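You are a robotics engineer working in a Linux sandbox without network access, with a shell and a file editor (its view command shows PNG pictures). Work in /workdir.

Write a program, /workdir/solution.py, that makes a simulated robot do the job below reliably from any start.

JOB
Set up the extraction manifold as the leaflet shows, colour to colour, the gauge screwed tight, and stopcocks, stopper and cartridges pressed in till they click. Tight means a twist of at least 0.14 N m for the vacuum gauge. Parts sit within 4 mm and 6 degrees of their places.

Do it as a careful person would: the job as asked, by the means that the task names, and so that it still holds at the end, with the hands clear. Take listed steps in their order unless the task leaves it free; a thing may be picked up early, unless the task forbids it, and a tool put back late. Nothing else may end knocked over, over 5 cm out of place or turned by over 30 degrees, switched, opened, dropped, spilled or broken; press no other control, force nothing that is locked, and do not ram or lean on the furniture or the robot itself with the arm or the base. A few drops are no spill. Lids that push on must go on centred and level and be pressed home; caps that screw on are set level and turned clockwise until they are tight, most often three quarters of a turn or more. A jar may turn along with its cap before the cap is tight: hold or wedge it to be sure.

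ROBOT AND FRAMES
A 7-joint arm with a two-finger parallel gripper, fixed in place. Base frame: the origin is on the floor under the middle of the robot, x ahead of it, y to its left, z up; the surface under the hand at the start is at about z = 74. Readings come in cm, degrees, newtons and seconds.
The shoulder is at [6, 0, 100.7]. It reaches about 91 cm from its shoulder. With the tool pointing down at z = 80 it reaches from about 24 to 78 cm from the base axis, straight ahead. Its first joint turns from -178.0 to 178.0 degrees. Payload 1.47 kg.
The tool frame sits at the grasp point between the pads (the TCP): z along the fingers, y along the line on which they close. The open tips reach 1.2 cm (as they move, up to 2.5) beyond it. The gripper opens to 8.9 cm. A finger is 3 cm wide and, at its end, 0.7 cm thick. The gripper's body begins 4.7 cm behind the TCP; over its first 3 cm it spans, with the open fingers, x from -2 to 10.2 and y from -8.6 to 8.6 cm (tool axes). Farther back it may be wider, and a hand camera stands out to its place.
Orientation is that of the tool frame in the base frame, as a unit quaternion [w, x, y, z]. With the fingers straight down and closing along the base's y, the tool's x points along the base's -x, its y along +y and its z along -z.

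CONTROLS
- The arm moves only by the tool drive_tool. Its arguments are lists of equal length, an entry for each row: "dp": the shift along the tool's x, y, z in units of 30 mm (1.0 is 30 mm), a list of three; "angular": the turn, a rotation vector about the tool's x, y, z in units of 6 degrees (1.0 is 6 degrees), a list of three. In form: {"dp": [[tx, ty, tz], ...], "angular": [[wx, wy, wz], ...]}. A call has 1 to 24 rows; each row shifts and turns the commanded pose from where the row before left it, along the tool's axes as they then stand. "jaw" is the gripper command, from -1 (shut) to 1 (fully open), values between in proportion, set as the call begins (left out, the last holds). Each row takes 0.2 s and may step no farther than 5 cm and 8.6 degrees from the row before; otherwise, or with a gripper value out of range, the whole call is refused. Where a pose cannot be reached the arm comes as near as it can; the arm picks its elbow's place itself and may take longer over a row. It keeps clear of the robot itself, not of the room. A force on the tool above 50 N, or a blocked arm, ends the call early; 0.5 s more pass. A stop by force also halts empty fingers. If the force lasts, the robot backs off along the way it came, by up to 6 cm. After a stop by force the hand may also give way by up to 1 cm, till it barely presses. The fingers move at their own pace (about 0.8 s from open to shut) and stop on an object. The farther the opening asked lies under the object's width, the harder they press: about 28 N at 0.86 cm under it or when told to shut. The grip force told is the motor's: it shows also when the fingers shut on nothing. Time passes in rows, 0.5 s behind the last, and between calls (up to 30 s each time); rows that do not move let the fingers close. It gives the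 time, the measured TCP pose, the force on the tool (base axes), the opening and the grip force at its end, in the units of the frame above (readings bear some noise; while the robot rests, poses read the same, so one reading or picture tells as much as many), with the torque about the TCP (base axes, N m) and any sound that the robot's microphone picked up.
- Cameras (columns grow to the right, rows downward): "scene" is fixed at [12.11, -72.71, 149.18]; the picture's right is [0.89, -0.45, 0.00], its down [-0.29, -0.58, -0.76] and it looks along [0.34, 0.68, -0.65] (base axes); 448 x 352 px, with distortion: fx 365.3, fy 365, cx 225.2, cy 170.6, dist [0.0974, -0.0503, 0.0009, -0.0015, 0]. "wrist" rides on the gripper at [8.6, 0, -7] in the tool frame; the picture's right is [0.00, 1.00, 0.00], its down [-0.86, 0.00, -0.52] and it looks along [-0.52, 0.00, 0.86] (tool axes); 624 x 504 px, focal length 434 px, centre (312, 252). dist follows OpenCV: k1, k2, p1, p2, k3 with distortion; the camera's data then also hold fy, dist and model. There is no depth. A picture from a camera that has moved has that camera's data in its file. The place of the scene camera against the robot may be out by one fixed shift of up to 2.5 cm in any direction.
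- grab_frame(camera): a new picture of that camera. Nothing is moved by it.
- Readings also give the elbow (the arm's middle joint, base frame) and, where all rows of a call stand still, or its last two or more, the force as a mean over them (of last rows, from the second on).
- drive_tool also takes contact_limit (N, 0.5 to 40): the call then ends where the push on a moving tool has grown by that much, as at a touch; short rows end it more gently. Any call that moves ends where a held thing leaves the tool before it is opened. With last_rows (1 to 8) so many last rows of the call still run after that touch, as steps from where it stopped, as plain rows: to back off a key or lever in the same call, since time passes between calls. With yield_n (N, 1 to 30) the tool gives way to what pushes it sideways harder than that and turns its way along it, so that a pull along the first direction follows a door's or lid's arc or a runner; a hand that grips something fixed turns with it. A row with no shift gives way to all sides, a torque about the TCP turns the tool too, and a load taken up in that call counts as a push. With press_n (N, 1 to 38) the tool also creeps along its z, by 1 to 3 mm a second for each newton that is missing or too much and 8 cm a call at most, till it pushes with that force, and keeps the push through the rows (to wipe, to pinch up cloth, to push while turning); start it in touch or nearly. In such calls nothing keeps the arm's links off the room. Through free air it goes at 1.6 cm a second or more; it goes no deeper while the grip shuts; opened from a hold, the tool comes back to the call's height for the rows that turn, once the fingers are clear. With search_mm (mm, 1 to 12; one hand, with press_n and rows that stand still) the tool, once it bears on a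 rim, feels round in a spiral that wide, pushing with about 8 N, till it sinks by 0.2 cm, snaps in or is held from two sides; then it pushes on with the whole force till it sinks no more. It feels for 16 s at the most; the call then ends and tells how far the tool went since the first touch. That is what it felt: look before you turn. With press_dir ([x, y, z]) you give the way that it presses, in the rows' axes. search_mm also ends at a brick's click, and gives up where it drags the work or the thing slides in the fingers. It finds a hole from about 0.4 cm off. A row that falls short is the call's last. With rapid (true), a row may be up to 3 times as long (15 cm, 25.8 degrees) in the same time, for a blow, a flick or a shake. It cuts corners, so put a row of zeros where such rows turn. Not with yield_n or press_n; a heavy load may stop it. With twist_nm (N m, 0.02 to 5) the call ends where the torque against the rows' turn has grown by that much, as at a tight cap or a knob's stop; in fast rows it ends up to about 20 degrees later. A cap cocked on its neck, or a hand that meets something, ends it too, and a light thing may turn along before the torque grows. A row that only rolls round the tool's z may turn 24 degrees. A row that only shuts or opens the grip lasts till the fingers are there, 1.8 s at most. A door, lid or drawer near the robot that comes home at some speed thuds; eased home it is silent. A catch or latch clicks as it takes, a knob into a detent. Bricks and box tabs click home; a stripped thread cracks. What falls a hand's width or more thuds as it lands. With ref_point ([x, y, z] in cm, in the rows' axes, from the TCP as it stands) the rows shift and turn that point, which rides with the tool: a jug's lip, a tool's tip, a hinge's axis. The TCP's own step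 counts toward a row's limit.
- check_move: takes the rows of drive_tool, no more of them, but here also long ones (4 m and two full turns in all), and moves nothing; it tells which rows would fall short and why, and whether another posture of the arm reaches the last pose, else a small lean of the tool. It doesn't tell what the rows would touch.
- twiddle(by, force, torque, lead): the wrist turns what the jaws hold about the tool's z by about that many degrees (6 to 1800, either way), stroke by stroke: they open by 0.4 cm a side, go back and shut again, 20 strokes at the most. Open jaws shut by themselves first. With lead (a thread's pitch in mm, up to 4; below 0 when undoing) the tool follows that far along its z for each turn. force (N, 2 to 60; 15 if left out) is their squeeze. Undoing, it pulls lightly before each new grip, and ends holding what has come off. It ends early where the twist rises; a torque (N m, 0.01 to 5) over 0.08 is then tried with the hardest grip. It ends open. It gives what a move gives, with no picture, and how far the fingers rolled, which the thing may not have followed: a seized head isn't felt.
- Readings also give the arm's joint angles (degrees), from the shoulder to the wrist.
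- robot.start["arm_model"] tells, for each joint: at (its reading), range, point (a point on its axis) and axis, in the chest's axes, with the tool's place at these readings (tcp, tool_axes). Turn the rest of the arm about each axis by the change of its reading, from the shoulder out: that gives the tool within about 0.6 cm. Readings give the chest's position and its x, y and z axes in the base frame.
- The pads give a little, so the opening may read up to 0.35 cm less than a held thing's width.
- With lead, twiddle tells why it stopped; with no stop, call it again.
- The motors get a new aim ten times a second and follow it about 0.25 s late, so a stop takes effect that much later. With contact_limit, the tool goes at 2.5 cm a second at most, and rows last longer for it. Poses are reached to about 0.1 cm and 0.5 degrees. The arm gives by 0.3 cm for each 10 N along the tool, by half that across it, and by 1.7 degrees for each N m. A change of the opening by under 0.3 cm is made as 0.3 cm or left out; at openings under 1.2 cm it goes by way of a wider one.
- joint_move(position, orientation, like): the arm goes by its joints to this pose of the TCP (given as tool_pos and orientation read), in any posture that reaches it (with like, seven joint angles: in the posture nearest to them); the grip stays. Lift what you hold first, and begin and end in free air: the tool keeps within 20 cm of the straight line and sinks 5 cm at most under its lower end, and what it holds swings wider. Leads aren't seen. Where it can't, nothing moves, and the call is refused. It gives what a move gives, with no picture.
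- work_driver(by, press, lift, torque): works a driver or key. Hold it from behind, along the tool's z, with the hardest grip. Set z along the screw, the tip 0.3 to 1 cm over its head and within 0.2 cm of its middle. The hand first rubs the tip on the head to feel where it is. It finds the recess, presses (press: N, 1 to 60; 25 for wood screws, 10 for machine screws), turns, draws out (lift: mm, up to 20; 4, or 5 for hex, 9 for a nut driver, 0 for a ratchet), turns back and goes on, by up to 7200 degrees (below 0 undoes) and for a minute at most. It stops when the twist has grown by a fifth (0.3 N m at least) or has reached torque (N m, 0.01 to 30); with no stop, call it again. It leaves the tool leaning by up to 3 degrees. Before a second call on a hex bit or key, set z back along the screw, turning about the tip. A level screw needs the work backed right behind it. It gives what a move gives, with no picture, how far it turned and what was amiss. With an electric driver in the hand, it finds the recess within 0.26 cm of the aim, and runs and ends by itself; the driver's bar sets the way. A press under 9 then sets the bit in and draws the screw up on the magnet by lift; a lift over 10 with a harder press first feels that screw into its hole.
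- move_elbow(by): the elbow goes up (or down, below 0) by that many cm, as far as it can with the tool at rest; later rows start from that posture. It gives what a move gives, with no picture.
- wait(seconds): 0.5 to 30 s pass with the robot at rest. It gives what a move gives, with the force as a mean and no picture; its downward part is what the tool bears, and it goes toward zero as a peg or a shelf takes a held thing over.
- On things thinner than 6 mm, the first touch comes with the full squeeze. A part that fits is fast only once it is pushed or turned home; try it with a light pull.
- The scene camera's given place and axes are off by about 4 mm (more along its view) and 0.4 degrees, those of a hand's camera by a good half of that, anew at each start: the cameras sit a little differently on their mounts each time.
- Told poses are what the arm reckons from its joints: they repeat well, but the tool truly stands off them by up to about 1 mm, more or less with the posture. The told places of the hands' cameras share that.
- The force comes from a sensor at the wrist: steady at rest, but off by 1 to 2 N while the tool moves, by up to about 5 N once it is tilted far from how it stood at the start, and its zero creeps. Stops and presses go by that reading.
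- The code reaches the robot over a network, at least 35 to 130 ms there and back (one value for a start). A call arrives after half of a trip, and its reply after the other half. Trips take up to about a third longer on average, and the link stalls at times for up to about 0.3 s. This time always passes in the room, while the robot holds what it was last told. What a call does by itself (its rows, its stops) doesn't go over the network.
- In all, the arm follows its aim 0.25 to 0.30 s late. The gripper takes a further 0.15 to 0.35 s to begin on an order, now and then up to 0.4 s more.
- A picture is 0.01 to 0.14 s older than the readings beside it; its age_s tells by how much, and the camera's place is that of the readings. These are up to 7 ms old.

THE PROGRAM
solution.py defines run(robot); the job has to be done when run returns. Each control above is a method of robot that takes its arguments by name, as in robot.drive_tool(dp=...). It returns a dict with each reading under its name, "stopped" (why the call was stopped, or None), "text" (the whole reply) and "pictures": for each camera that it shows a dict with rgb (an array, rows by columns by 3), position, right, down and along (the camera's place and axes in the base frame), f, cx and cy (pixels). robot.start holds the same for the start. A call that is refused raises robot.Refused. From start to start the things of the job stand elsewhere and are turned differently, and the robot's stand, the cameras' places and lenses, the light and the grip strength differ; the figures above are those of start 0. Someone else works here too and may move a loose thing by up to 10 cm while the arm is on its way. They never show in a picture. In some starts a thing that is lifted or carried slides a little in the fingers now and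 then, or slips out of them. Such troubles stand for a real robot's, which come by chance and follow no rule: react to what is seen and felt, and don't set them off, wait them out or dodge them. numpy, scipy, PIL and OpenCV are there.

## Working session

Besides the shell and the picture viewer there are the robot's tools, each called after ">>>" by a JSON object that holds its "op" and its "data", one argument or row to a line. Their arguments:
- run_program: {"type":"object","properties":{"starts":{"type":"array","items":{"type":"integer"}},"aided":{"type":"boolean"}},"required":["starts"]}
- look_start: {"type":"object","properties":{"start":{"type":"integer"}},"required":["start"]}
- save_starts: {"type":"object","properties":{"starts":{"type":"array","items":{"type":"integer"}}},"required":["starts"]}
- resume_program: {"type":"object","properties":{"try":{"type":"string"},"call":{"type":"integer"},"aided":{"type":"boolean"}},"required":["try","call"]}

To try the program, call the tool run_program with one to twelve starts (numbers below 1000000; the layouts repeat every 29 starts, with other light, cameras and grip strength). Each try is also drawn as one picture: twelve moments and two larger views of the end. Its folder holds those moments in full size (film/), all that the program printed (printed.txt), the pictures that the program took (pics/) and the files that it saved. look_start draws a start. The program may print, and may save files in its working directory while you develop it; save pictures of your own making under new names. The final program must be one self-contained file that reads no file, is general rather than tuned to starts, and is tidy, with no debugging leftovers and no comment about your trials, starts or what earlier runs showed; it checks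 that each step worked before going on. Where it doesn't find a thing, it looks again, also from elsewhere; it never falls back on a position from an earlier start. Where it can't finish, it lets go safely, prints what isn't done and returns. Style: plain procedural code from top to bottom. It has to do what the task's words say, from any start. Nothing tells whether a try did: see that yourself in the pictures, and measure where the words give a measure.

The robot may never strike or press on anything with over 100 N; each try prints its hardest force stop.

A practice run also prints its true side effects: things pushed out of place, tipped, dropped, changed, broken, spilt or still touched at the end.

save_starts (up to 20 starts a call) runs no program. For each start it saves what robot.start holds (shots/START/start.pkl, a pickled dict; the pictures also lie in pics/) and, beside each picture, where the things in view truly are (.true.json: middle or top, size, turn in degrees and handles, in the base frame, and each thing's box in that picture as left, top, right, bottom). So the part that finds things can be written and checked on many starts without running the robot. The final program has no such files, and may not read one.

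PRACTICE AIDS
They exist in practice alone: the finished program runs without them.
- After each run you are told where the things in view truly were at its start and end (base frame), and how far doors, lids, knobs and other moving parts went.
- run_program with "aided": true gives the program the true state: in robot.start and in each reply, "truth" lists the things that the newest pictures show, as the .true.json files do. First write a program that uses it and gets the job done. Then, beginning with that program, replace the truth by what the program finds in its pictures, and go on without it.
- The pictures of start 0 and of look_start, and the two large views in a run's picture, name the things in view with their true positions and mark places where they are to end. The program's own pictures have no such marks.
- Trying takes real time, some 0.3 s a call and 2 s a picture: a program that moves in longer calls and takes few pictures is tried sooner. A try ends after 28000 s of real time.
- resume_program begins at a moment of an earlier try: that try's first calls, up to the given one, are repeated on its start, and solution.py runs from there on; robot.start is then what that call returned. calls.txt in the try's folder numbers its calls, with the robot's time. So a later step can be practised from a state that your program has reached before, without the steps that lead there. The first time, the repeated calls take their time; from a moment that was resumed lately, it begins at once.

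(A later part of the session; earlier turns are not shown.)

```bash
cd /workdir; cat src/f_planning.py src/g_handling.py src/h_steps.py
```

```text
# ---------------------------------------------------------------- choosing how to hold and where to put

FROM_ABOVE = {"tube": 2.0, "gauge": 1.9, "stopcock": 0.7}    # how far the fingers come down a standing part
FROM_BEHIND = {"tube": 2.5, "gauge": 1.4, "stopcock": 0.4, "stopper": 0.45, "cartridge": 2.9}    # and a lying one
FINS = {"rack": (11.3, 4.0, 2.8, 2.8), "lid": (6.6, 4.4, 1.25, 2.2)}    # height, length, grip on faces and on ends
LOOSE = 0.9    # how far the jaws open to let go


def home_of(name):
    """The thing on which a part belongs in the end."""
    return {"gauge": "brass", "rack": "tank", "lid": "tank", "tube": "rack", "stopper": "lid", "stopcock": "lid",
            "cartridge": f"{colour_of(name)} stopcock"}[kind_of(name)]


def depth_in(name, base):
    return SEATS[kind_of(name), kind_of(base)][1] if base else 0.0


def seats(name, base):
    """The poses in which a part can sit in this base, in the base's frame."""
    kind = kind_of(name)
    if base in HOLES:
        taken = [(inverse(THINGS[base]) @ THINGS[rider])[0, 3] for rider in riders_of(base) if rider != name]
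        places = [x for x in HOLES[base][0] if all(abs(x - other) > 1 for other in taken)]
    elif base in ("rack", "lid"):
        places = [PLACES[colour_of(name)]]
    else:
        places = [GAUGE_PORT[0] * (base == "brass")]
    spins = [0] if kind in FINS else [-90] if (kind, base) == ("stopcock", "lid") else range(0, 360, 15)
    return [level((x, 0, SEATS[kind, kind_of(base)][0]), spin) for x in places for spin in spins]


def holding(point, orientation, width, cost, fitting):
    """A hold that has the fingers' lowest part at this point. A fitting one lets the part be put in its seat."""
    corner = 1.6 * np.sign(np.round(orientation[2, 0], 2))
    return dict(tool=shift(point) @ orientation @ shift((corner, 0, -fingertip(width))),
                width=width, cost=cost, fitting=fitting)


def holds(name):
    """The ways to take a thing as it now rests, in the frame of its site, the plainest first."""
    kind, pose = kind_of(name), THINGS[name]
    if kind in FINS:
        top, length, on_faces, on_ends = FINS[kind]
        return [holding(Z * (top - grip), hand(angle + side, pitch), width, cost + abs(pitch) / 15, True)
                for pitch in (0, 12, 24, 36, 48, -12, -24) for side in (0, 180)
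                for angle, width, grip, cost in ((90, 1.2, on_faces, 0), (0, length, on_ends, 2))]
    radius, body, length = PARTS[kind]
    if not lying(pose):
        pitches, asides = {"tube": ((0, 10, 20, -10), (0, 0.5, -0.5)), "gauge": ((0, 20, 40, -20), (0,))}.get(
            kind, ((0,), (0,)))
        return [holding(-Z * FROM_ABOVE[kind] + way(angle) * aside, hand(angle, pitch), 2 * radius,
                        abs(pitch) / 5 + abs(aside) / 2 + abs(wrap(angle - 180)) / 40 * (kind == "stopcock"), True)
                for pitch in pitches for aside in asides for angle in range(0, 360, 15)] * (kind in FROM_ABOVE)
    low = -Z * (pose[2, 3] - TABLE - max(0.1, radius - 1))
    pitches = (60, 52, 66, 45) if body > 4 else (60, 66, 54)
    found = [holding(X * FROM_BEHIND[kind] + low, hand(0, pitch), 2 * radius, abs(pitch - 60) / 5, True)
             for pitch in pitches]
    across = 2.05 if kind == "stopcock" and abs(pose[2, 0]) < 0.6 else 2 * radius
    waist = {"stopcock": 2.0, "cartridge": 3.6}.get(kind, body / 2)
    for pitch, skew, side in itertools.product((0, 20, 40, 55, -20), (0, 12, -12, 24, -24), (0, 180)):
        cost = abs(pitch) / 20 + abs(skew) / 6
        found += [holding(X * (waist + along) + low, hand(side + skew, pitch), across, cost + abs(along), False)
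                  for along in ((0, 1, -1) if pitch == 0 or body > 4 else (0,))]
        if length < 8 and abs(skew) < 20:
            found.append(holding(X * length / 2 + low, hand(side + skew + 90, pitch), length, cost + 3, False))
    return found


def effort(boxes, pose, gap, away):
    """How awkward it is for the hand to be at this pose and to draw away from it; infinite if it cannot."""
    room = np.inf
    for share in (0, 1, 0.5, 0.2):
        room = min(room, clearance(boxes, shift(away * share) @ pose, gap, low=True))
        if room < -0.05:
            return np.inf
    joints = np.abs(np.degrees(posture(pose)))
    return 3 * max(0, 0.6 - room) + 0.5 * max(0, 2 - room) + (joints[4] + joints[6]) / 120


def rate(boxes, pose, hold):
    """The hold on a thing at this pose, with the opening and the way in that suit it best, and its whole cost."""
    tool, best = site(pose) @ hold["tool"], dict(hold, cost=np.inf)
    if posture(tool) is None:
        return best
    for slant, (play, extra) in itertools.product((0, 1, 9), ((1.4, 0), (0.8, 1))):
        if best["cost"] > hold["cost"] + extra + slant + 1:
            away, opening = 5 * unit(Z - slant * tool[:3, 2]), min(hold["width"] + play, WIDE)
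            cost = hold["cost"] + extra + min(slant, 2) + effort(boxes, tool, opening, away)
            if cost < best["cost"]:
                best = dict(hold, cost=cost, opening=opening, away=away)
    return best


def best_seat(name, grip, width, base):
    """The seat in this base that is easiest to reach with this grip: its cost and its pose there."""
    upright_only = base == home_of(name) and kind_of(name) in ("gauge", "stopcock")
    if base not in THINGS or (kind_of(name), kind_of(base)) not in SEATS or upright_only and grip[2, 2] > -0.99:
        return np.inf, None
    boxes, away = surroundings(name), Z * (depth_in(name, base) + 4)
    return min(((effort(boxes, THINGS[base] @ seat @ inverse(grip), width + LOOSE, away), seat)
                for seat in seats(name, base)), key=lambda one: one[0], default=(np.inf, None))


def best_spot(name, grip, width, rest, next_hold):
    """A free place on the table for a thing that rested like this, where the next hold on it comes easy."""
    boxes, load, best = surroundings(name), load_points(name), (np.inf, None)
    centre = corners(BOXES[kind_of(name)][0]).mean(0)
    here = apply(rest, centre) * (1, 1, 0)
    places = STATE["spots"] * (1, 1, 0)
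    costs = (np.linalg.norm(places - here, axis=1) / 40
             + np.maximum(0, 5 - distances(boxes, STATE["spots"] + Z)) / 2)
    for first, spot in sorted(zip(costs, places), key=lambda one: one[0])[:60]:
        for spin in range(0, 360, 30):
            pose = level(spot, bearing(spot)[0] + spin - heading(site(rest)[:3, 0])) @ shift(-here) @ rest
            if first + 1 < best[0] and distances(boxes, apply(pose, load)).min() > 1.5:
                cost = first + effort(boxes, site(pose) @ next_hold["tool"], next_hold["width"] + 1.4, 5 * Z)
                if cost < best[0]:
                    cost += effort(boxes, pose @ inverse(grip), width + LOOSE, 5 * Z)
                    best = min(best, (cost, pose), key=lambda one: one[0])
    return best


def plan(name):
    """The best hold on a thing, the base to take it to and its pose there. The base None is the table."""
    pose, options = THINGS[name], holds(name)
    boxes = surroundings(name) if kind_of(name) in PARTS else surroundings()
    fitting = sorted((rate(boxes, pose, hold) for hold in options if hold["fitting"]), key=lambda hold: hold["cost"])
    best = (np.inf, None, None, None)
    for detour, base in ((0, home_of(name)), (4, f"{kind_of(name)} stand"), (10, None)):
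        if best[0] < detour or base == ON.get(name, "") or base is None and name in ON:
            continue
        ranked = fitting if base or kind_of(name) in FINS else sorted(
            (rate(boxes, pose, hold) for hold in options if not hold["fitting"]), key=lambda hold: hold["cost"])
        for tried, hold in enumerate(ranked):
            if detour + hold["cost"] >= best[0] or best[0] < np.inf and tried > (12 if base else 1):
                break
            grip = inverse(site(pose) @ hold["tool"]) @ pose
            cost, seat = (best_seat(name, grip, hold["width"], base) if base
                          else best_spot(name, grip, hold["width"], pose, options[0]))
            best = min(best, (detour + hold["cost"] + cost, hold, base, seat), key=lambda one: one[0])
    if best[0] == np.inf:
        raise RuntimeError(f"there is no way to take the {name}")
    note(f"plan {name} -> {best[2]} cost {best[0]:.1f} hold {best[1]['cost']:.1f} w{best[1]['width']:.1f} pitch {np.degrees(np.arcsin(best[1]['tool'][2, 0])):.0f} head {heading(best[1]['tool'][:3, 0]):.0f} seat {best[3][:3, 3].round(1)} {heading(site(best[3])[:3, 0]):.0f}")  #DBG
    return best[1:]


# ---------------------------------------------------------------- taking and putting

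HOPS = [(0, 0), (1, 0), (-1, 0), (0, 1), (0, -1), (2, 0), (-2, 0), (1, 1), (-1, -1), (1, -1), (-1, 1), (3, 0), (-3, 0)]
CLICKING = ("stopper", "stopcock", "cartridge")


def rise(height):
    if not glide(shift(Z * height) @ tool_pose(), 0.6, contact_limit=12):
        raise RuntimeError("the hand met something as it rose")


def lower(goal, mouth=0.0):
    """Go straight down to a little under a pose till something is felt, slowly at the mouth and at the end."""
    height, poses = (tool_pose() - goal)[2, 3], []
    while height > -0.35:
        height -= 0.06 if height < 0.7 or abs(height - mouth) < 0.55 else 0.3
        poses.append(shift(Z * height) @ goal)
    return not follow(poses, contact_limit=3)


def press(force, rows=6):
    """Push straight down with this force, giving way to the sides."""
    order("drive_tool", dp=STILL * rows, angular=STILL * rows, press_n=force, yield_n=2,
          press_dir=(-tool_pose()[2, :3]).tolist())
    note(f"press {force} F{STATE['reading']['ft_force']} at {THINGS[STATE['held']][:3, 3].round(2) if STATE['held'] else 0}")  #DBG


def grasp(name, hold):
    """Come in over a thing, look once more, close the jaws on it and lift it free."""
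    set_jaws(hold["opening"])
    before = site(THINGS[name])
    travel(shift(hold["away"]) @ before @ hold["tool"])
    if not measure([look()], name):
        locate(name)
        set_jaws(hold["opening"])
    if apart(before, THINGS[name]) > 1 or np.linalg.norm(turn_between(before, site(THINGS[name]))) > 20:
        raise RuntimeError(f"the {name} was not where it had been")
    goal = site(THINGS[name]) @ hold["tool"]
    travel(shift(hold["away"]) @ goal)
    glide(shift(0.1 * hold["away"]) @ goal, 0.5, contact_limit=4)
    if hold["fitting"] and lying(THINGS[name]) and name != "gauge" and lower(goal):
        error = Z * np.clip((tool_pose() - goal)[2, 3] + 0.18, -0.2, 0.2)
        note(f"touch {(tool_pose() - goal)[2, 3] + 0.18:.2f}")  #DBG
        THINGS[name], goal = shift(error) @ THINGS[name], shift(error) @ goal
    settle(goal)
    if apart(tool_pose(), goal) > 0.35:
        raise RuntimeError(f"the fingers met something beside the {name}")
    gap = order("drive_tool", dp=STILL, angular=STILL, jaw=-1)["finger_gap"]
    note(f"gap {gap} for {hold['width']}")  #DBG
    if gap < 0.5 or hold["fitting"] and not -0.5 < gap - hold["width"] < 0.3:
        set_jaws(hold["opening"])
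        raise RuntimeError(f"the fingers did not get a true hold on the {name}")
    error = inverse(tool_pose()) @ goal    # the jaws centre and square the thing; the rest of the error stays
    grip = shift(error[:3, 3] * (1, 0, 1)) @ turn(Y, turn_between(np.eye(4), error)[1]) @ inverse(goal) @ THINGS[name]
    STATE.update(held=name, grip=grip, width=max(gap, hold["width"] - 0.2), rest=THINGS[name], source=ON.pop(name, None))
    rise(depth_in(name, STATE["source"]) + 0.8)


def let_go(base):
    name, STATE["held"] = STATE["held"], None
    if base:
        ON[name] = base
    set_jaws(STATE["width"] + LOOSE)
    rise(5)


def line_up(name, base, seat):
    """Bring the held part over its seat, and measure both with the hand turned as it will be."""
    def hover():
        return shift(Z * (depth_in(name, base) + 1.5)) @ THINGS[base] @ seat @ inverse(STATE["grip"])

    if base == "tank":
        dial = THINGS["gauge"]
        if not measure([look_at("gauge", dial[:3, 3], 24)], "gauge") or apart(dial, THINGS["gauge"]) > 0.4:
            raise RuntimeError("the tank was not where it had been")
        travel(hover())
        measure([look()], name)
        return travel(hover())
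    for _ in range(2):
        mouth = apply(THINGS[base] @ seat, Z * (depth_in(name, base) - PARTS[kind_of(name)][2]))
        views, boxes = [], surroundings()
        lookouts = [viewpoint(mouth, distance, frame(hover()[:3, :3]), 20) for distance in (16, 19, 22, 26, 30)]
        for pose in [pose for pose in lookouts if room_at(boxes, pose) > 1.5][:1] + [hover()]:
            travel(pose)
            views.append(look())
        measure(views[-1:], name)
        if all(measure(views, one) for one in ["lid"] * (kind_of(base) == "stopcock") + [base]):
            return None
        locate("lid" if kind_of(base) == "stopcock" else base)
    raise RuntimeError(f"the {base} could not be measured")


def insert(name, base, seat):
    """Lower the held part into its seat; where it meets the rim, try again a little to each side."""
    depth = depth_in(name, base)
    target = THINGS[base] @ seat
    goal = target @ inverse(STATE["grip"])
    aside = turn(Z, heading(goal[:3, 0]))
    tip = apply(STATE["grip"], -Z * PARTS[kind_of(name)][2] if kind_of(name) in PARTS else 0 * Z)
    for hop in HOPS:
        offset = shift(apply(aside, (*hop, 0)) * (0.16 if kind_of(name) in CLICKING else 0.25))
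        settle(shift(Z * (depth + 0.35)) @ offset @ goal, tip)
        lower(offset @ goal, depth)
        note(f"hop {hop} h{(THINGS[name] - target)[2, 3]:.2f} off {(apply(tool_pose(), tip) - apply(goal, tip))[:2].round(2)}")  #DBG
        if (THINGS[name] - target)[2, 3] > 0.15:
            press(5, 4)
        height = (THINGS[name] - target)[2, 3]
        if height < min(0.4, depth / 2):
            return
        rise(depth + 0.35 - height)
    raise RuntimeError(f"the {name} would not go into the {base}")


def press_till_click(name):
    for force in (12, 18, 24, 31):
        if not STATE["clicked"]:
            press(force)
    press(2, 4)
    if not STATE["clicked"]:
        rise(2)
        raise RuntimeError(f"the {name} did not click")


def screw_tight():
    """Turn the gauge till the twist is well over what is asked; the jaws end open."""
    STATE["held"], ON["gauge"], rolled = None, "brass", 0
    for _ in range(4):
        reply = order("twiddle", by=1080, force=15, torque=0.2, lead=1)
        rolled += reply["fingers rolled"]
        note(f"twiddle {rolled}")  #DBG
        if "rose to the torque" in str(reply["stopped"]):
            break
    THINGS["gauge"] = THINGS["brass"] @ shift(GAUGE_PORT * X + Z * 11.6)
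    rise(5)
    if "rose to the torque" not in str(reply["stopped"]):
        raise RuntimeError("the gauge did not come tight")


def put(name, base, seat):
    """Set the held thing into a seat of this base, or down on the table, and let go."""
    if base is None:
        goal = seat @ inverse(STATE["grip"])
        travel(shift(2.5 * Z) @ goal)
        lower(goal)
        return let_go(None)
    line_up(name, base, seat)
    STATE["clicked"] = False
    insert(name, base, seat)
    if base == "brass":
        screw_tight()
    else:
        if base == home_of(name) and kind_of(name) in CLICKING:
            press_till_click(name)
        let_go(base)
    if not measure([look()], name):
        locate(name)
    if base == home_of(name) == ON.get(name):
        note(f"seated {name} {(inverse(THINGS[base] @ seat) @ THINGS[name])[:3, 3].round(2)} {turn_between(THINGS[base] @ seat, THINGS[name]).round(1)}")  #DBG
        DONE.add(name)
    return None


def put_back(name):
    """Set the held thing down where it is safe: in the stand that it came from, or on the table."""
    base = STATE["source"]
    if base:
        cost, seat = best_seat(name, STATE["grip"], STATE["width"], base)
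    else:
        same = dict(tool=inverse(site(STATE["rest"])) @ STATE["rest"] @ inverse(STATE["grip"]), width=STATE["width"])
        cost, seat = best_spot(name, STATE["grip"], STATE["width"], STATE["rest"], same)
    put(name, base, seat) if cost < np.inf else put(name, None, STATE["rest"])


# ---------------------------------------------------------------- the job

STEPS = ["gauge", "rack", *[f"{colour} tube" for colour in HUES], "lid", "stopper",
         *[f"{colour} {kind}" for kind in ("stopcock", "cartridge") for colour in HUES]]


def install(name):
    """Move a part, by way of a stand or a better place if need be, till it is home."""
    troubles = 0
    for _ in range(12):
        try:
            if STATE["held"]:
                put_back(name)
            if home_of(name) in ("tank", "brass"):
                locate("tank")
            if kind_of(name) == "tube" and name not in THINGS:
                read_tubes()
            locate(name)
            hold, base, seat = plan(name)
            grasp(name, hold)
            put(name, base, seat)
        except RuntimeError as trouble:
            print(f"At the {name}: {trouble}.")
            note(f"TROUBLE {name}: {trouble}")  #DBG
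            troubles += 1
        if name in DONE:
            return
        if troubles > 5:
            break
    raise RuntimeError(f"the {name} could not be put in its place")


def stand_clear():
    """Set down what is still held and take the hand away from the work."""
    try:
        if STATE["held"]:
            put_back(STATE["held"])
        overview(bearing(THINGS["tank"][:3, 3])[0] if "tank" in THINGS else 0, False)
    except RuntimeError as trouble:
        print(f"While standing clear: {trouble}.")


def run(robot):
    STATE.update(robot=robot, reading=robot.start, held=None, clicked=False, correction=np.eye(4))
    STATE["mount"] = inverse(tool_pose()) @ told_camera(robot.start["pictures"]["wrist"])
    load_arm(robot.start)
    try:
        take_stock()
        note("survey done")  #DBG
        calibrate()
        for name in STEPS:
            note(f"=== {name}")  #DBG
            install(name)
    except RuntimeError as trouble:
        print(f"Stopped: {trouble}.")
    stand_clear()
    undone = [name for name in STEPS if name not in DONE]
    print("Not done: " + ", ".join(undone) if undone else "The manifold is set up.")
```

```bash
cd /workdir; ls dev; cat dev/common.py dev/build.py dev/lg.py; nproc; free -g
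```

```text
base0.py
build.py
cal1.py
common.py
d0.npy
exp0.py
geo.py
kin0.py
lg.py
lib.py
m1.py
m2.py
m3.py
mont.py
old.py
sv.py
t_brass.py
t_cal.py
t_cand.py
t_cr.py
t_crop.py
t_find.py
t_held.py
t_meas.py
t_plan.py
t_rim.py
t_rim2.py
t_see.py
t_side.py
t_size.py
truth.py
import sys,pickle,glob,time,os,subprocess
subprocess.run([sys.executable,'/workdir/dev/build.py','--lib'])
sys.path.insert(0,'/workdir/dev')
from lib import *
import lib
NOM=frame(np.array([[0, 1, 0], [-0.8554, 0, -0.518], [-0.518, 0, 0.8554]]).T, (8.6, 0, -7.02))
def reset(i=0):
    s=pickle.load(open(f'/workdir/shots/{i if i<15 else 0}/start.pkl','rb')); load_arm(s)
    THINGS.clear(); DONE.clear(); ON.clear(); STATE.update(reading=s,mount=NOM,correction=np.eye(4),held=None,grip=np.eye(4))
import json
_idx={}
def load(f,state=True):
    d=pickle.load(open(f,'rb'))
    if 'pictures' in d: STATE['reading']=d['state']; v=make_view(d['pictures']['wrist'])
    else:
        STATE['reading']=d['reading']
        if 'state' in d:
            D=os.path.dirname(f)
            if D not in _idx: _idx[D]={(tuple(j['position']),j['age_s']):g for g in glob.glob(D+'/pics/*wrist.json') for j in [json.load(open(g))]}
            d['picture']['rgb']=cv2.imread(_idx[D][(tuple(np.round(d['picture']['position'],2).tolist()),d['picture']['age_s'])][:-4]+'png')[:,:,::-1]
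            if state:
                STATE.update(d['state'])
                for a,b in ((THINGS,'things'),(ON,'on'),(DONE,'done')): a.clear(); a.update(d[b])
            else: STATE['mount']=d['state']['mount']
        v=make_view(d['picture'])
    v['name']=f[-24:-4]; return v
def marks(run):
    return {' '.join(l.split()[2:]):int(l.split()[0]) for l in open(f'/workdir/runs/{run}/log.txt')}
def views(run,a=0,b=9999,state=False):
    return [load(f,state) for f in sorted(glob.glob(f'/workdir/runs/{run}/v*.pkl')) if a<int(f[-8:-4])<=b]
def survey_views(run): return views(run,0,marks(run)['survey done'])
def canvas(v,s=1): return cv2.resize(np.clip(v['rgb'],0,255).astype(np.uint8)[:,:,::-1].copy(),None,fx=s,fy=s,interpolation=cv2.INTER_CUBIC)
def draw_boxes(im,v,names,s=1):
    for n in names:
        for b in BOXES[kind_of(n)]:
            p=project(v,apply(THINGS[n],corners(b)))
            if np.abs(p).max()>3000: continue
            p=((p+.5)*s).astype(int)
            for i in range(8):
                for k in (1,2,4):
                    if not i&k: cv2.line(im,tuple(map(int,p[i])),tuple(map(int,p[i|k])),(0,255,255),1)
def draw_fit(v,name,pose=None,s=3,size=None,gamma=0.7):
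    pts,n,off,sh=trace(v,name,edges(name),THINGS[name] if pose is None else pose,3); px=project(v,pts)
    im=(255*(canvas(v,s)/255.)**gamma).astype(np.uint8)
    for p,nn,o,w in zip(px,n,off,sh):
        q=(p+.5)*s; cv2.circle(im,(int(q[0]),int(q[1])),max(1,int(s*np.ptp(px,axis=0).max()/(size or 400)*1.2)),(0,255,0) if w>.5 and abs(o)<1 else (0,0,255),-1)
    if len(px)==0: return im[:50,:50]
    lo=np.maximum((px.min(0)-14)*s,0).astype(int); hi=((px.max(0)+14)*s).astype(int)
    im=im[lo[1]:hi[1],lo[0]:hi[0]]
    if size: k=size/max(im.shape[:2]); im=cv2.resize(im,None,fx=k,fy=k,interpolation=cv2.INTER_AREA if k<1 else cv2.INTER_CUBIC)
    return im
def tile(ims,cols,out='/workdir/v/a.png'):
    h=max(i.shape[0] for i in ims); w=max(i.shape[1] for i in ims)
    ims=[cv2.copyMakeBorder(i,0,h-i.shape[0]+2,0,w-i.shape[1]+2,0) for i in ims]
    while len(ims)%cols: ims.append(ims[0]*0)
    cv2.imwrite(out,np.vstack([np.hstack(ims[i:i+cols]) for i in range(0,len(ims),cols)]))
import sys,glob,re
final='--final' in sys.argv
extra=[a for a in sys.argv[1:] if not a.startswith('--')]
src=''.join(open(f).read() for f in sorted(glob.glob('/workdir/src/[a-z]_*.py')))
open('/workdir/dev/lib.py','w').write(src)
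if '--lib' not in sys.argv:
    if final: src=''.join(l for l in src.splitlines(True) if not l.rstrip().endswith('#DBG'))
    open('/workdir/solution.py','w').write(src+''.join(open(e).read() for e in extra))
    print(len(src.splitlines()),'lines')
"""compact log: lg.py run start [from-call to-call | step name]"""
import sys,re
run,st=sys.argv[1:3]
L=open(f'/workdir/runs/{int(run):03d}_start{st}/log.txt').read().splitlines()
a=sys.argv[3:]
if len(a)==2 and a[0].isdigit(): L=[l for l in L if int(a[0])<=int(l.split()[0])<=int(a[1])]
elif a:
    out=[];on=False
    for l in L:
        if '===' in l: on=any(x in l for x in a)
        if on: out.append(l)
    L=out
for l in L:
    if 'the force on the tool changed' in l: continue
    l=re.sub(r' t\d+ ',' ',l,count=1); l=l.replace('measure','m').replace('stopcock','sc').replace('cartridge','ct')
    l=re.sub(r'\[ *','[',l); l=re.sub(r' *\]',']',l); l=re.sub(r' +',' ',l); l=re.sub(r'(?<![\d])0\.(?=\d)','.',l); l=re.sub(r'-?0\.(?=[ \]])','0',l)
    print(l[:150])
2
               total        used        free      shared  buff/cache   available
Mem:               3           0           3           0           0           3
Swap:              0           0           0
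```

```bash
cd /workdir; ls; cat dev/t_held.py dev/t_cr.py dev/t_plan.py; python dev/lg.py 15 0 "red cartridge" | tail -50
```

```text
dev
pics
runs
shots
solution.py
src
start0
v
from common import *
import re
ims=[]
for run in sys.argv[1:]:
    reset(int(run.split('start')[1]))
    L=open(f'/workdir/runs/{run}/log.txt').read().splitlines()
    for i,l in enumerate(L):
        if re.search(r'measure stopcock stand',l) and re.search(r'measure \w+ stopcock \d',L[i-1]) and L[i-1].split()[0]==l.split()[0]:
            c=int(l.split()[0]); v=load(f'/workdir/runs/{run}/v{c:04d}.pkl'); n=STATE['held']
            if not n: continue
            pose=THINGS[n]; cam=camera_of(v)
            aside=unit(np.cross(v['tool'][:3,1],pose[:3,2])); aside*=np.sign(aside@(cam[:3,3]-pose[:3,3]))
            axes=np.array([aside,np.cross(pose[:3,2],aside),pose[:3,2]]).T
            paint=tint(colour_of(n)); here=np.eye(4)
            lib.edges=lambda name:[("rod",here,(-3.1,0,.6),paint),("sides",here,(-3.6,-3.25,.2),LIGHT),("rod",here,(-3.85,-3.8,.13),LIGHT)]
            res=[fit([v],n,pose@shift(Z*s),axes,(.6,.1,.4,4,5,.01)) for s in (0,-.3,.3)]+[fit([v],n,shift(aside*.4)@pose@shift(Z*s),axes,(.6,.1,.4,4,5,.01)) for s in (0,-.3,.3)]
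            f,sh=max(res,key=lambda r:r[1])
            tip=lambda p:apply(p,(0,0,-3.85))
            hops=[x for x in L[i:i+60] if ' hop ' in x]; last=next(x for x in hops if float(x.split(' h')[2].split()[0])<.38)
            off=np.array([float(t) for t in last.split('[')[1].strip(']').split()]+[0])
            print(c,n,round(sh,2),'top',((f-pose)[:3,3]@axes).round(2),'tip',((tip(f)-tip(pose))@axes).round(2),'needed',(-off@axes).round(2),'h0',hops[0].split(' h')[2].split()[0], 'tilt',(pose[:3,2]@axes).round(3),np.degrees(np.arcsin(aside[2])).round(1))
            ims.append(draw_fit(v,n,f,4,300,.5))
tile(ims,5)
from common import *
ims=[]
for i,n in ((1,'yellow stopcock'),(7,'yellow stopcock'),(12,'green stopcock'),(4,'yellow cartridge')):
    reset(i); THINGS.update(pickle.load(open(f'/tmp/things{i}.pkl','rb'))); vs=views(f'013_start{i}',0)
    def d(v):
        u=project(v,middle(n)); c=camera_of(v)[:3,3]-middle(n)
        return np.linalg.norm(c)+2*np.hypot(*c[:2]) if 40<u[0]<584 and 40<u[1]<400 else 1e9
    v=min(vs,key=d); u=project(v,middle(n)); im=canvas(v,3); draw_boxes(im,v,[n,'tank','stopcock stand'] ,3)
    ims.append(cv2.resize(cv2.getRectSubPix(im,(600,600),(float(u[0]*3),float(u[1]*3))),(320,320),interpolation=cv2.INTER_AREA))
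    near=sorted((round(float(distances(stack([(THINGS[m],b) for b in BOXES[kind_of(m)]]),apply(THINGS[n],load_points(n))).min()),1),m) for m in THINGS if m!=n)[:3]
    print(i,n,np.round(bearing(middle(n)),0),round(heading(site(THINGS[n])[:3,0])),near)
tile(ims,4)
from common import *
# dry run of the planner on surveyed layouts
def stock(i):
    reset(i); THINGS.update(pickle.load(open(f'/tmp/things{i}.pkl','rb')))
    THINGS['brass']=THINGS['tank']; ON['brass']='tank'
    sv=lib.survey; lib.survey=lambda o:[]; take_stock(); lib.survey=sv
    for c,x in zip(('green','red','purple','blue','yellow'),HOLES['tube stand'][0]): THINGS[f'{c} tube']=THINGS['tube stand']@shift((x,0,10.5)); ON[f'{c} tube']='tube stand'
if __name__=='__main__':
  for i in map(int,sys.argv[1:]):
    stock(i); out=[]; t0=time.time()
    for n in STEPS:
        o=[]
        for k in range(4):
            t=time.time()
            try: hold,base,seat=plan(n)
            except RuntimeError as e: o.append('FAIL'); base=home_of(n); seat=seats(n,base)[0]
            else: o.append(f"{'T' if base is None else 'H' if base==home_of(n) else 'S'}{STATE['log'][-1].split('cost ')[1].split()[0]}"+(f'({time.time()-t:.0f}s)' if time.time()-t>4 else ''))
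            ON.pop(n,None); THINGS[n]=seat if base is None else THINGS[base]@seat
            if base: ON[n]=base
            if base==home_of(n): DONE.add(n); break
        out.append(''.join(w[0] for w in n.split())+':'+','.join(o))
    print(i,f'{time.time()-t0:.0f}s',len(STATE['spots']),' '.join(out),flush=True)
1350 press 5 F[.5, -1.1, 6.2] at [57.29 25.92 99.49]
1355 hop (-2, 0) h.81 off [-.38 .16]
1356 press 5 F[-.7, -1.0, 6.0] at [56.71 26.09 99.49]
1361 hop (1, 1) h.83 off [.15 .1]
1362 press 5 F[.6, -1.3, 6.0] at [57.17 26.03 99.51]
1367 hop (-1, -1) h.80 off [-.09 .02]
1368 press 5 F[1.5, .0, 4.1] at [56.92 25.9 99.36]
1372 hop (1, -1) h.73 off [-.03 -.07]
1373 press 5 F[-1.3, .4, 3.9] at [57.1 25.83 99.33]
1377 hop (-1, 1) h.79 off [-.11 .23]
1378 press 5 F[.0, -1.4, 6.4] at [56.88 26.16 99.47]
1383 hop (3, 0) h.81 off [.33 -.2]
1384 press 5 F[.6, -1.2, 5.7] at [57.39 25.74 99.49]
1389 hop (-3, 0) h.79 off [-.49 .17]
1390 press 5 F[-.2, -1.6, 5.5] at [56.51 26.13 99.48]
1391 TROUBLE red ct: the red ct would not go into the red sc
1403 m red ct .93 d[-.16 -.4 .02] r[2.3 1.2 -1.] at [39.33 -31.56 75.07]
1403 m red ct .93 d[.01 0 -.01] r[.1 .4 -.1] at [39.34 -31.57 75.07]
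1403 plan red ct -> red sc cost .6 hold .0 w1.6 pitch 60 head 0 seat [0 0 6.6] -120
1407 m red ct .91 d[.02 -.01 -.01] r[.1 -.6 .1] at [39.33 -31.54 75.06]
1413 gap 1.45 for 1.56
1422 m red ct .37 d[.03 .01 .1] r[.1 -1.5 .3] at [56.97 25.97 101.1]
1422 m lid .99 d[-.04 -.06 .02] r[0 0 -.1] at [56.79 17.43 84.05]
1422 m red sc .54 d[.01 0 .01] r[0 0 .6] at [56.91 25.91 92.07]
1424 hop (0, 0) h.67 off [.01 .04]
1425 press 5 F[-.6, -1.9, 5.6] at [57.08 25.88 99.39]
1430 hop (1, 0) h.71 off [.17 -.11]
1431 press 5 F[2.6, -1.0, 4.0] at [57.31 25.82 99.21]
1436 hop (-1, 0) h.66 off [-.1 .07]
1437 press 5 F[-.7, -2.0, 5.3] at [56.95 25.96 99.38]
1442 hop (0, 1) h.67 off [.09 .17]
1443 press 5 F[-.8, -1.8, 5.5] at [57.11 26. 99.38]
1448 hop (0, -1) h.67 off [-.07 -.15]
1449 press 5 F[-.9, -1.9, 5.5] at [56.94 25.68 99.38]
1452 hop (2, 0) h.71 off [.3 -.16]
1453 press 5 F[-.7, -1.3, 3.8] at [57.27 25.74 99.2]
1458 hop (-2, 0) h.67 off [-.22 .16]
1459 press 5 F[-.9, -1.9, 5.7] at [56.78 26.03 99.39]
1462 hop (1, 1) h.69 off [.31 .13]
1463 press 5 F[-.7, -2.1, 5.5] at [57.32 26. 99.39]
1468 hop (-1, -1) h.48 off [-.21 0]
1469 press 5 F[-.7, -1.8, 5.6] at [56.79 25.88 99.18]
1474 hop (1, -1) h.45 off [.08 -.08]
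1475 press 5 F[-.1, .6, 4.2] at [57.08 25.78 99.05]
1476 press 12 F[-1.7, -.4, 11.1] at [57.09 25.77 98.76]
1477 drive_tool: None heard snap F[-2.4, -1.0, 17.7] at [58.55, 24.91, 96.89]
1477 press 18 F[-2.4, -1.0, 17.7] at [57.09 25.77 98.38]
1478 press 2 F[.3, 1.5, 1.4] at [57.07 25.8 98.39]
1482 m red ct .84 d[-.29 .13 .17] r[0 -.1 -1.8] at [56.78 25.92 98.56]
1482 seated red ct [-.09 .23 -.16] [-.2 -.5 -1.8]
```

```bash
cd /workdir; grep -h -n "press\|snap" runs/015_start9/log.txt | cut -c1-170 | sed -n 1,70p; grep -n "left the tool" -B6 -A6 runs/015_start9/log.txt | cut -c1-200
```

```text
37:121 t257 press 5 F[-1.0, 0.3, 2.0] at [52.01  7.63 76.86]
40:128 t276 press 5 F[-1.6, -1.1, 3.5] at [52.24  7.47 76.87]
43:134 t287 press 5 F[3.3, -0.1, -1.1] at [51.62  7.56 86.64]
46:140 t292 press 5 F[-1.7, -1.6, 0.1] at [51.94  7.87 86.8 ]
49:146 t300 press 5 F[0.3, 3.2, -0.6] at [52.    7.21 86.39]
52:152 t306 press 5 F[-1.0, 0.3, -1.4] at [52.62  7.67 86.85]
55:158 t315 press 5 F[3.4, -0.6, -0.3] at [51.21  7.53 86.23]
59:162 t319 press 5 F[1.0, 0.0, -1.5] at [51.57  7.7  86.35]
62:168 t326 press 5 F[-0.8, 0.5, -0.9] at [51.7   7.31 86.74]
65:174 t332 press 5 F[1.0, -0.5, -1.7] at [52.26  7.35 86.67]
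68:180 t339 press 5 F[3.7, -1.0, -0.6] at [51.59  7.94 86.6 ]
71:186 t346 press 5 F[-2.0, -0.1, -0.3] at [52.87  7.56 86.69]
74:192 t353 press 5 F[3.7, -0.2, -0.8] at [51.03  7.54 86.47]
103:274 t492 press 5 F[0.9, -1.5, 0.5] at [52.04 16.06 89.72]
106:281 t507 press 5 F[-0.3, -3.0, 5.7] at [51.93 16.22 85.24]
118:315 t567 press 5 F[1.3, -1.9, 1.5] at [51.89 13.14 89.88]
121:319 t574 press 5 F[2.2, -1.9, 1.7] at [51.9  13.39 89.96]
124:325 t584 press 5 F[0.8, 0.8, 0.6] at [51.9  12.98 89.72]
127:331 t593 press 5 F[2.8, -1.4, 0.8] at [51.73 13.16 89.6 ]
152:411 t722 press 5 F[1.7, -1.6, 1.7] at [51.91  5.17 89.96]
155:417 t732 press 5 F[1.5, -2.3, 1.9] at [51.95  5.33 90.  ]
158:423 t741 press 5 F[0.8, 0.8, 0.8] at [51.97  4.81 89.62]
161:429 t750 press 5 F[2.7, -1.8, 2.6] at [51.75  5.1  89.96]
164:434 t759 press 5 F[-0.3, -0.2, 1.1] at [52.17  5.11 89.86]
167:439 t767 press 5 F[1.1, -2.2, 4.9] at [51.97  5.56 90.48]
170:445 t776 press 5 F[1.4, 1.3, 0.9] at [51.95  4.71 89.69]
173:449 t784 press 5 F[1.5, -1.7, 3.7] at [51.75  5.29 90.44]
202:525 t900 press 5 F[-0.7, -0.8, 1.8] at [52.    7.59 86.27]
205:531 t908 press 5 F[-0.1, 0.9, 2.6] at [52.37  7.5  86.49]
208:536 t919 press 5 F[3.2, 1.8, 1.6] at [51.77  7.54 84.19]
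233:590 t1020 press 12 F[-0.2, -1.0, 10.5] at [51.9  -1.01 90.97]
234:591 t1022 press 18 F[0.4, -0.3, 17.2] at [51.91 -0.99 90.93]
235:592 t1024 drive_tool: None heard snap F[-1.1, 0.0, 22.7] at [54.21, -1.46, 91.22]
236:592 t1024 press 24 F[-1.1, 0.0, 22.7] at [51.91 -1.02 90.75]
237:593 t1025 press 2 F[2.3, -0.3, 2.8] at [51.83 -1.   90.74]
259:653 t1141 press 5 F[0.5, 0.8, 5.1] at [ 46.03 -20.48  79.79]
262:659 t1147 press 5 F[1.4, 2.3, 6.1] at [ 46.1 -20.7  79.8]
265:665 t1152 press 5 F[0.3, -0.7, 5.5] at [ 45.91 -20.25  79.79]
268:671 t1158 press 5 F[1.0, 1.5, 4.7] at [ 46.11 -20.41  79.79]
271:677 t1164 press 5 F[1.1, -1.0, 3.5] at [ 45.8  -20.57  79.8 ]
274:682 t1170 press 5 F[0.4, 0.0, 5.6] at [ 46.23 -20.7   79.77]
277:688 t1176 press 5 F[0.0, -1.2, 5.3] at [ 45.77 -20.1   79.78]
280:694 t1182 press 5 F[1.4, 2.0, 4.5] at [ 46.25 -20.66  79.73]
283:700 t1191 press 5 F[0.2, 0.4, 6.4] at [ 45.83 -20.44  79.02]
293:729 t1237 press 12 F[-0.2, 0.3, 12.4] at [52.19 16.02 92.06]
294:730 t1238 drive_tool: None heard snap F[0.4, -0.3, 17.4] at [52.13, 16.0, 94.01]
295:730 t1238 press 18 F[0.4, -0.3, 17.4] at [52.16 16.   92.  ]
296:731 t1240 press 2 F[3.6, 1.6, 1.9] at [51.94 16.   91.99]
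317:781 t1324 press 5 F[0.6, 0.5, 5.2] at [ 45.76 -23.73  79.34]
320:787 t1332 press 5 F[0.6, 1.0, 5.4] at [ 45.84 -23.8   79.38]
323:792 t1338 press 5 F[0.8, 0.4, 5.5] at [ 45.65 -23.67  79.37]
326:798 t1346 press 5 F[0.4, 0.8, 5.6] at [ 45.86 -23.65  79.34]
329:804 t1354 press 5 F[0.2, 1.0, 6.1] at [ 45.64 -23.91  79.38]
332:809 t1361 press 5 F[0.4, 0.8, 5.4] at [ 45.98 -23.93  79.36]
344:847 t1422 press 12 F[-0.1, -0.4, 11.8] at [52.17 13.02 92.06]
345:848 t1424 drive_tool: None heard snap F[-1.0, -0.3, 17.7] at [52.13, 12.95, 93.87]
346:848 t1424 press 18 F[-1.0, -0.3, 17.7] at [52.15 12.99 91.98]
347:849 t1425 press 2 F[4.2, 1.4, 2.3] at [51.95 12.99 91.98]
368:907 t1530 press 5 F[0.6, 0.1, 4.8] at [ 45.77 -20.6   79.2 ]
371:913 t1538 press 5 F[0.6, 0.4, 5.0] at [ 45.92 -20.67  79.19]
374:918 t1546 press 5 F[0.1, 1.0, 5.1] at [ 45.67 -20.51  79.19]
377:922 t1552 press 5 F[0.7, 0.3, 4.9] at [ 45.82 -20.42  79.17]
380:928 t1561 press 5 F[1.1, 0.1, 4.8] at [ 45.73 -20.74  79.21]
383:933 t1568 press 5 F[0.7, 0.1, 5.2] at [ 46.07 -20.82  79.2 ]
386:937 t1574 press 5 F[0.4, 0.6, 5.1] at [ 45.55 -20.4   79.17]
389:943 t1583 press 5 F[0.1, 1.3, 6.2] at [ 46.03 -20.53  79.19]
392:949 t1591 press 5 F[0.8, 0.3, 5.2] at [ 45.54 -20.64  79.19]
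395:953 t1598 press 5 F[0.8, 0.2, 5.3] at [ 45.82 -20.82  79.22]
398:959 t1606 press 5 F[-0.4, 0.9, 5.6] at [ 45.69 -20.34  79.19]
401:964 t1613 press 5 F[0.2, 0.6, 5.8] at [ 46.21 -20.89  79.21]
507-1204 t2000 measure purple stopcock 0.73 d[ 0.12 -0.06  0.06] r[ 0.   0.  -1.5] at [ 45.72 -23.83  78.59]
508-1204 t2000 plan purple stopcock -> lid cost 3.2 hold 0.6 w1.2 pitch 0 head 180 seat [5.5 0.  8.1] -90
509-1208 t2006 measure purple stopcock 0.73 d[-0.05 -0.03  0.03] r[ 0.   0.  -3.5] at [ 45.67 -23.85  78.62]
510-1211 t2010 gap 1.23 for 1.2
511-1220 t2022 measure purple stopcock 0.47 d[-0.02 -0.    0.16] r[-0.1  2.  -0.5] at [51.98  2.01 94.47]
512-1220 t2022 measure lid 0.91 d[ 0.01 -0.    0.02] r[-0.1  0.   0.1] at [51.81  7.55 84.01]
513:1222 t2024 drive_tool: stopped in row 1: the held thing left the tool; the commande heard None F[2.0, -0.3, -0.6] at [51.99, 2.07, 94.84]
514-1222 t2024 TROUBLE purple stopcock: the purple stopcock slipped out of the fingers
515-1228 t2032 measure purple stopcock 0.00 d[0. 0. 0.] r[0. 0. 0.] at [51.88  2.05 75.  ]
516-1228 t2032 searching purple stopcock None
517-1231 t2035 searching purple stopcock 11
518-1264 t2068 searching purple stopcock -5
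519-1300 t2105 TROUBLE purple stopcock: the purple stopcock is not to be found
```

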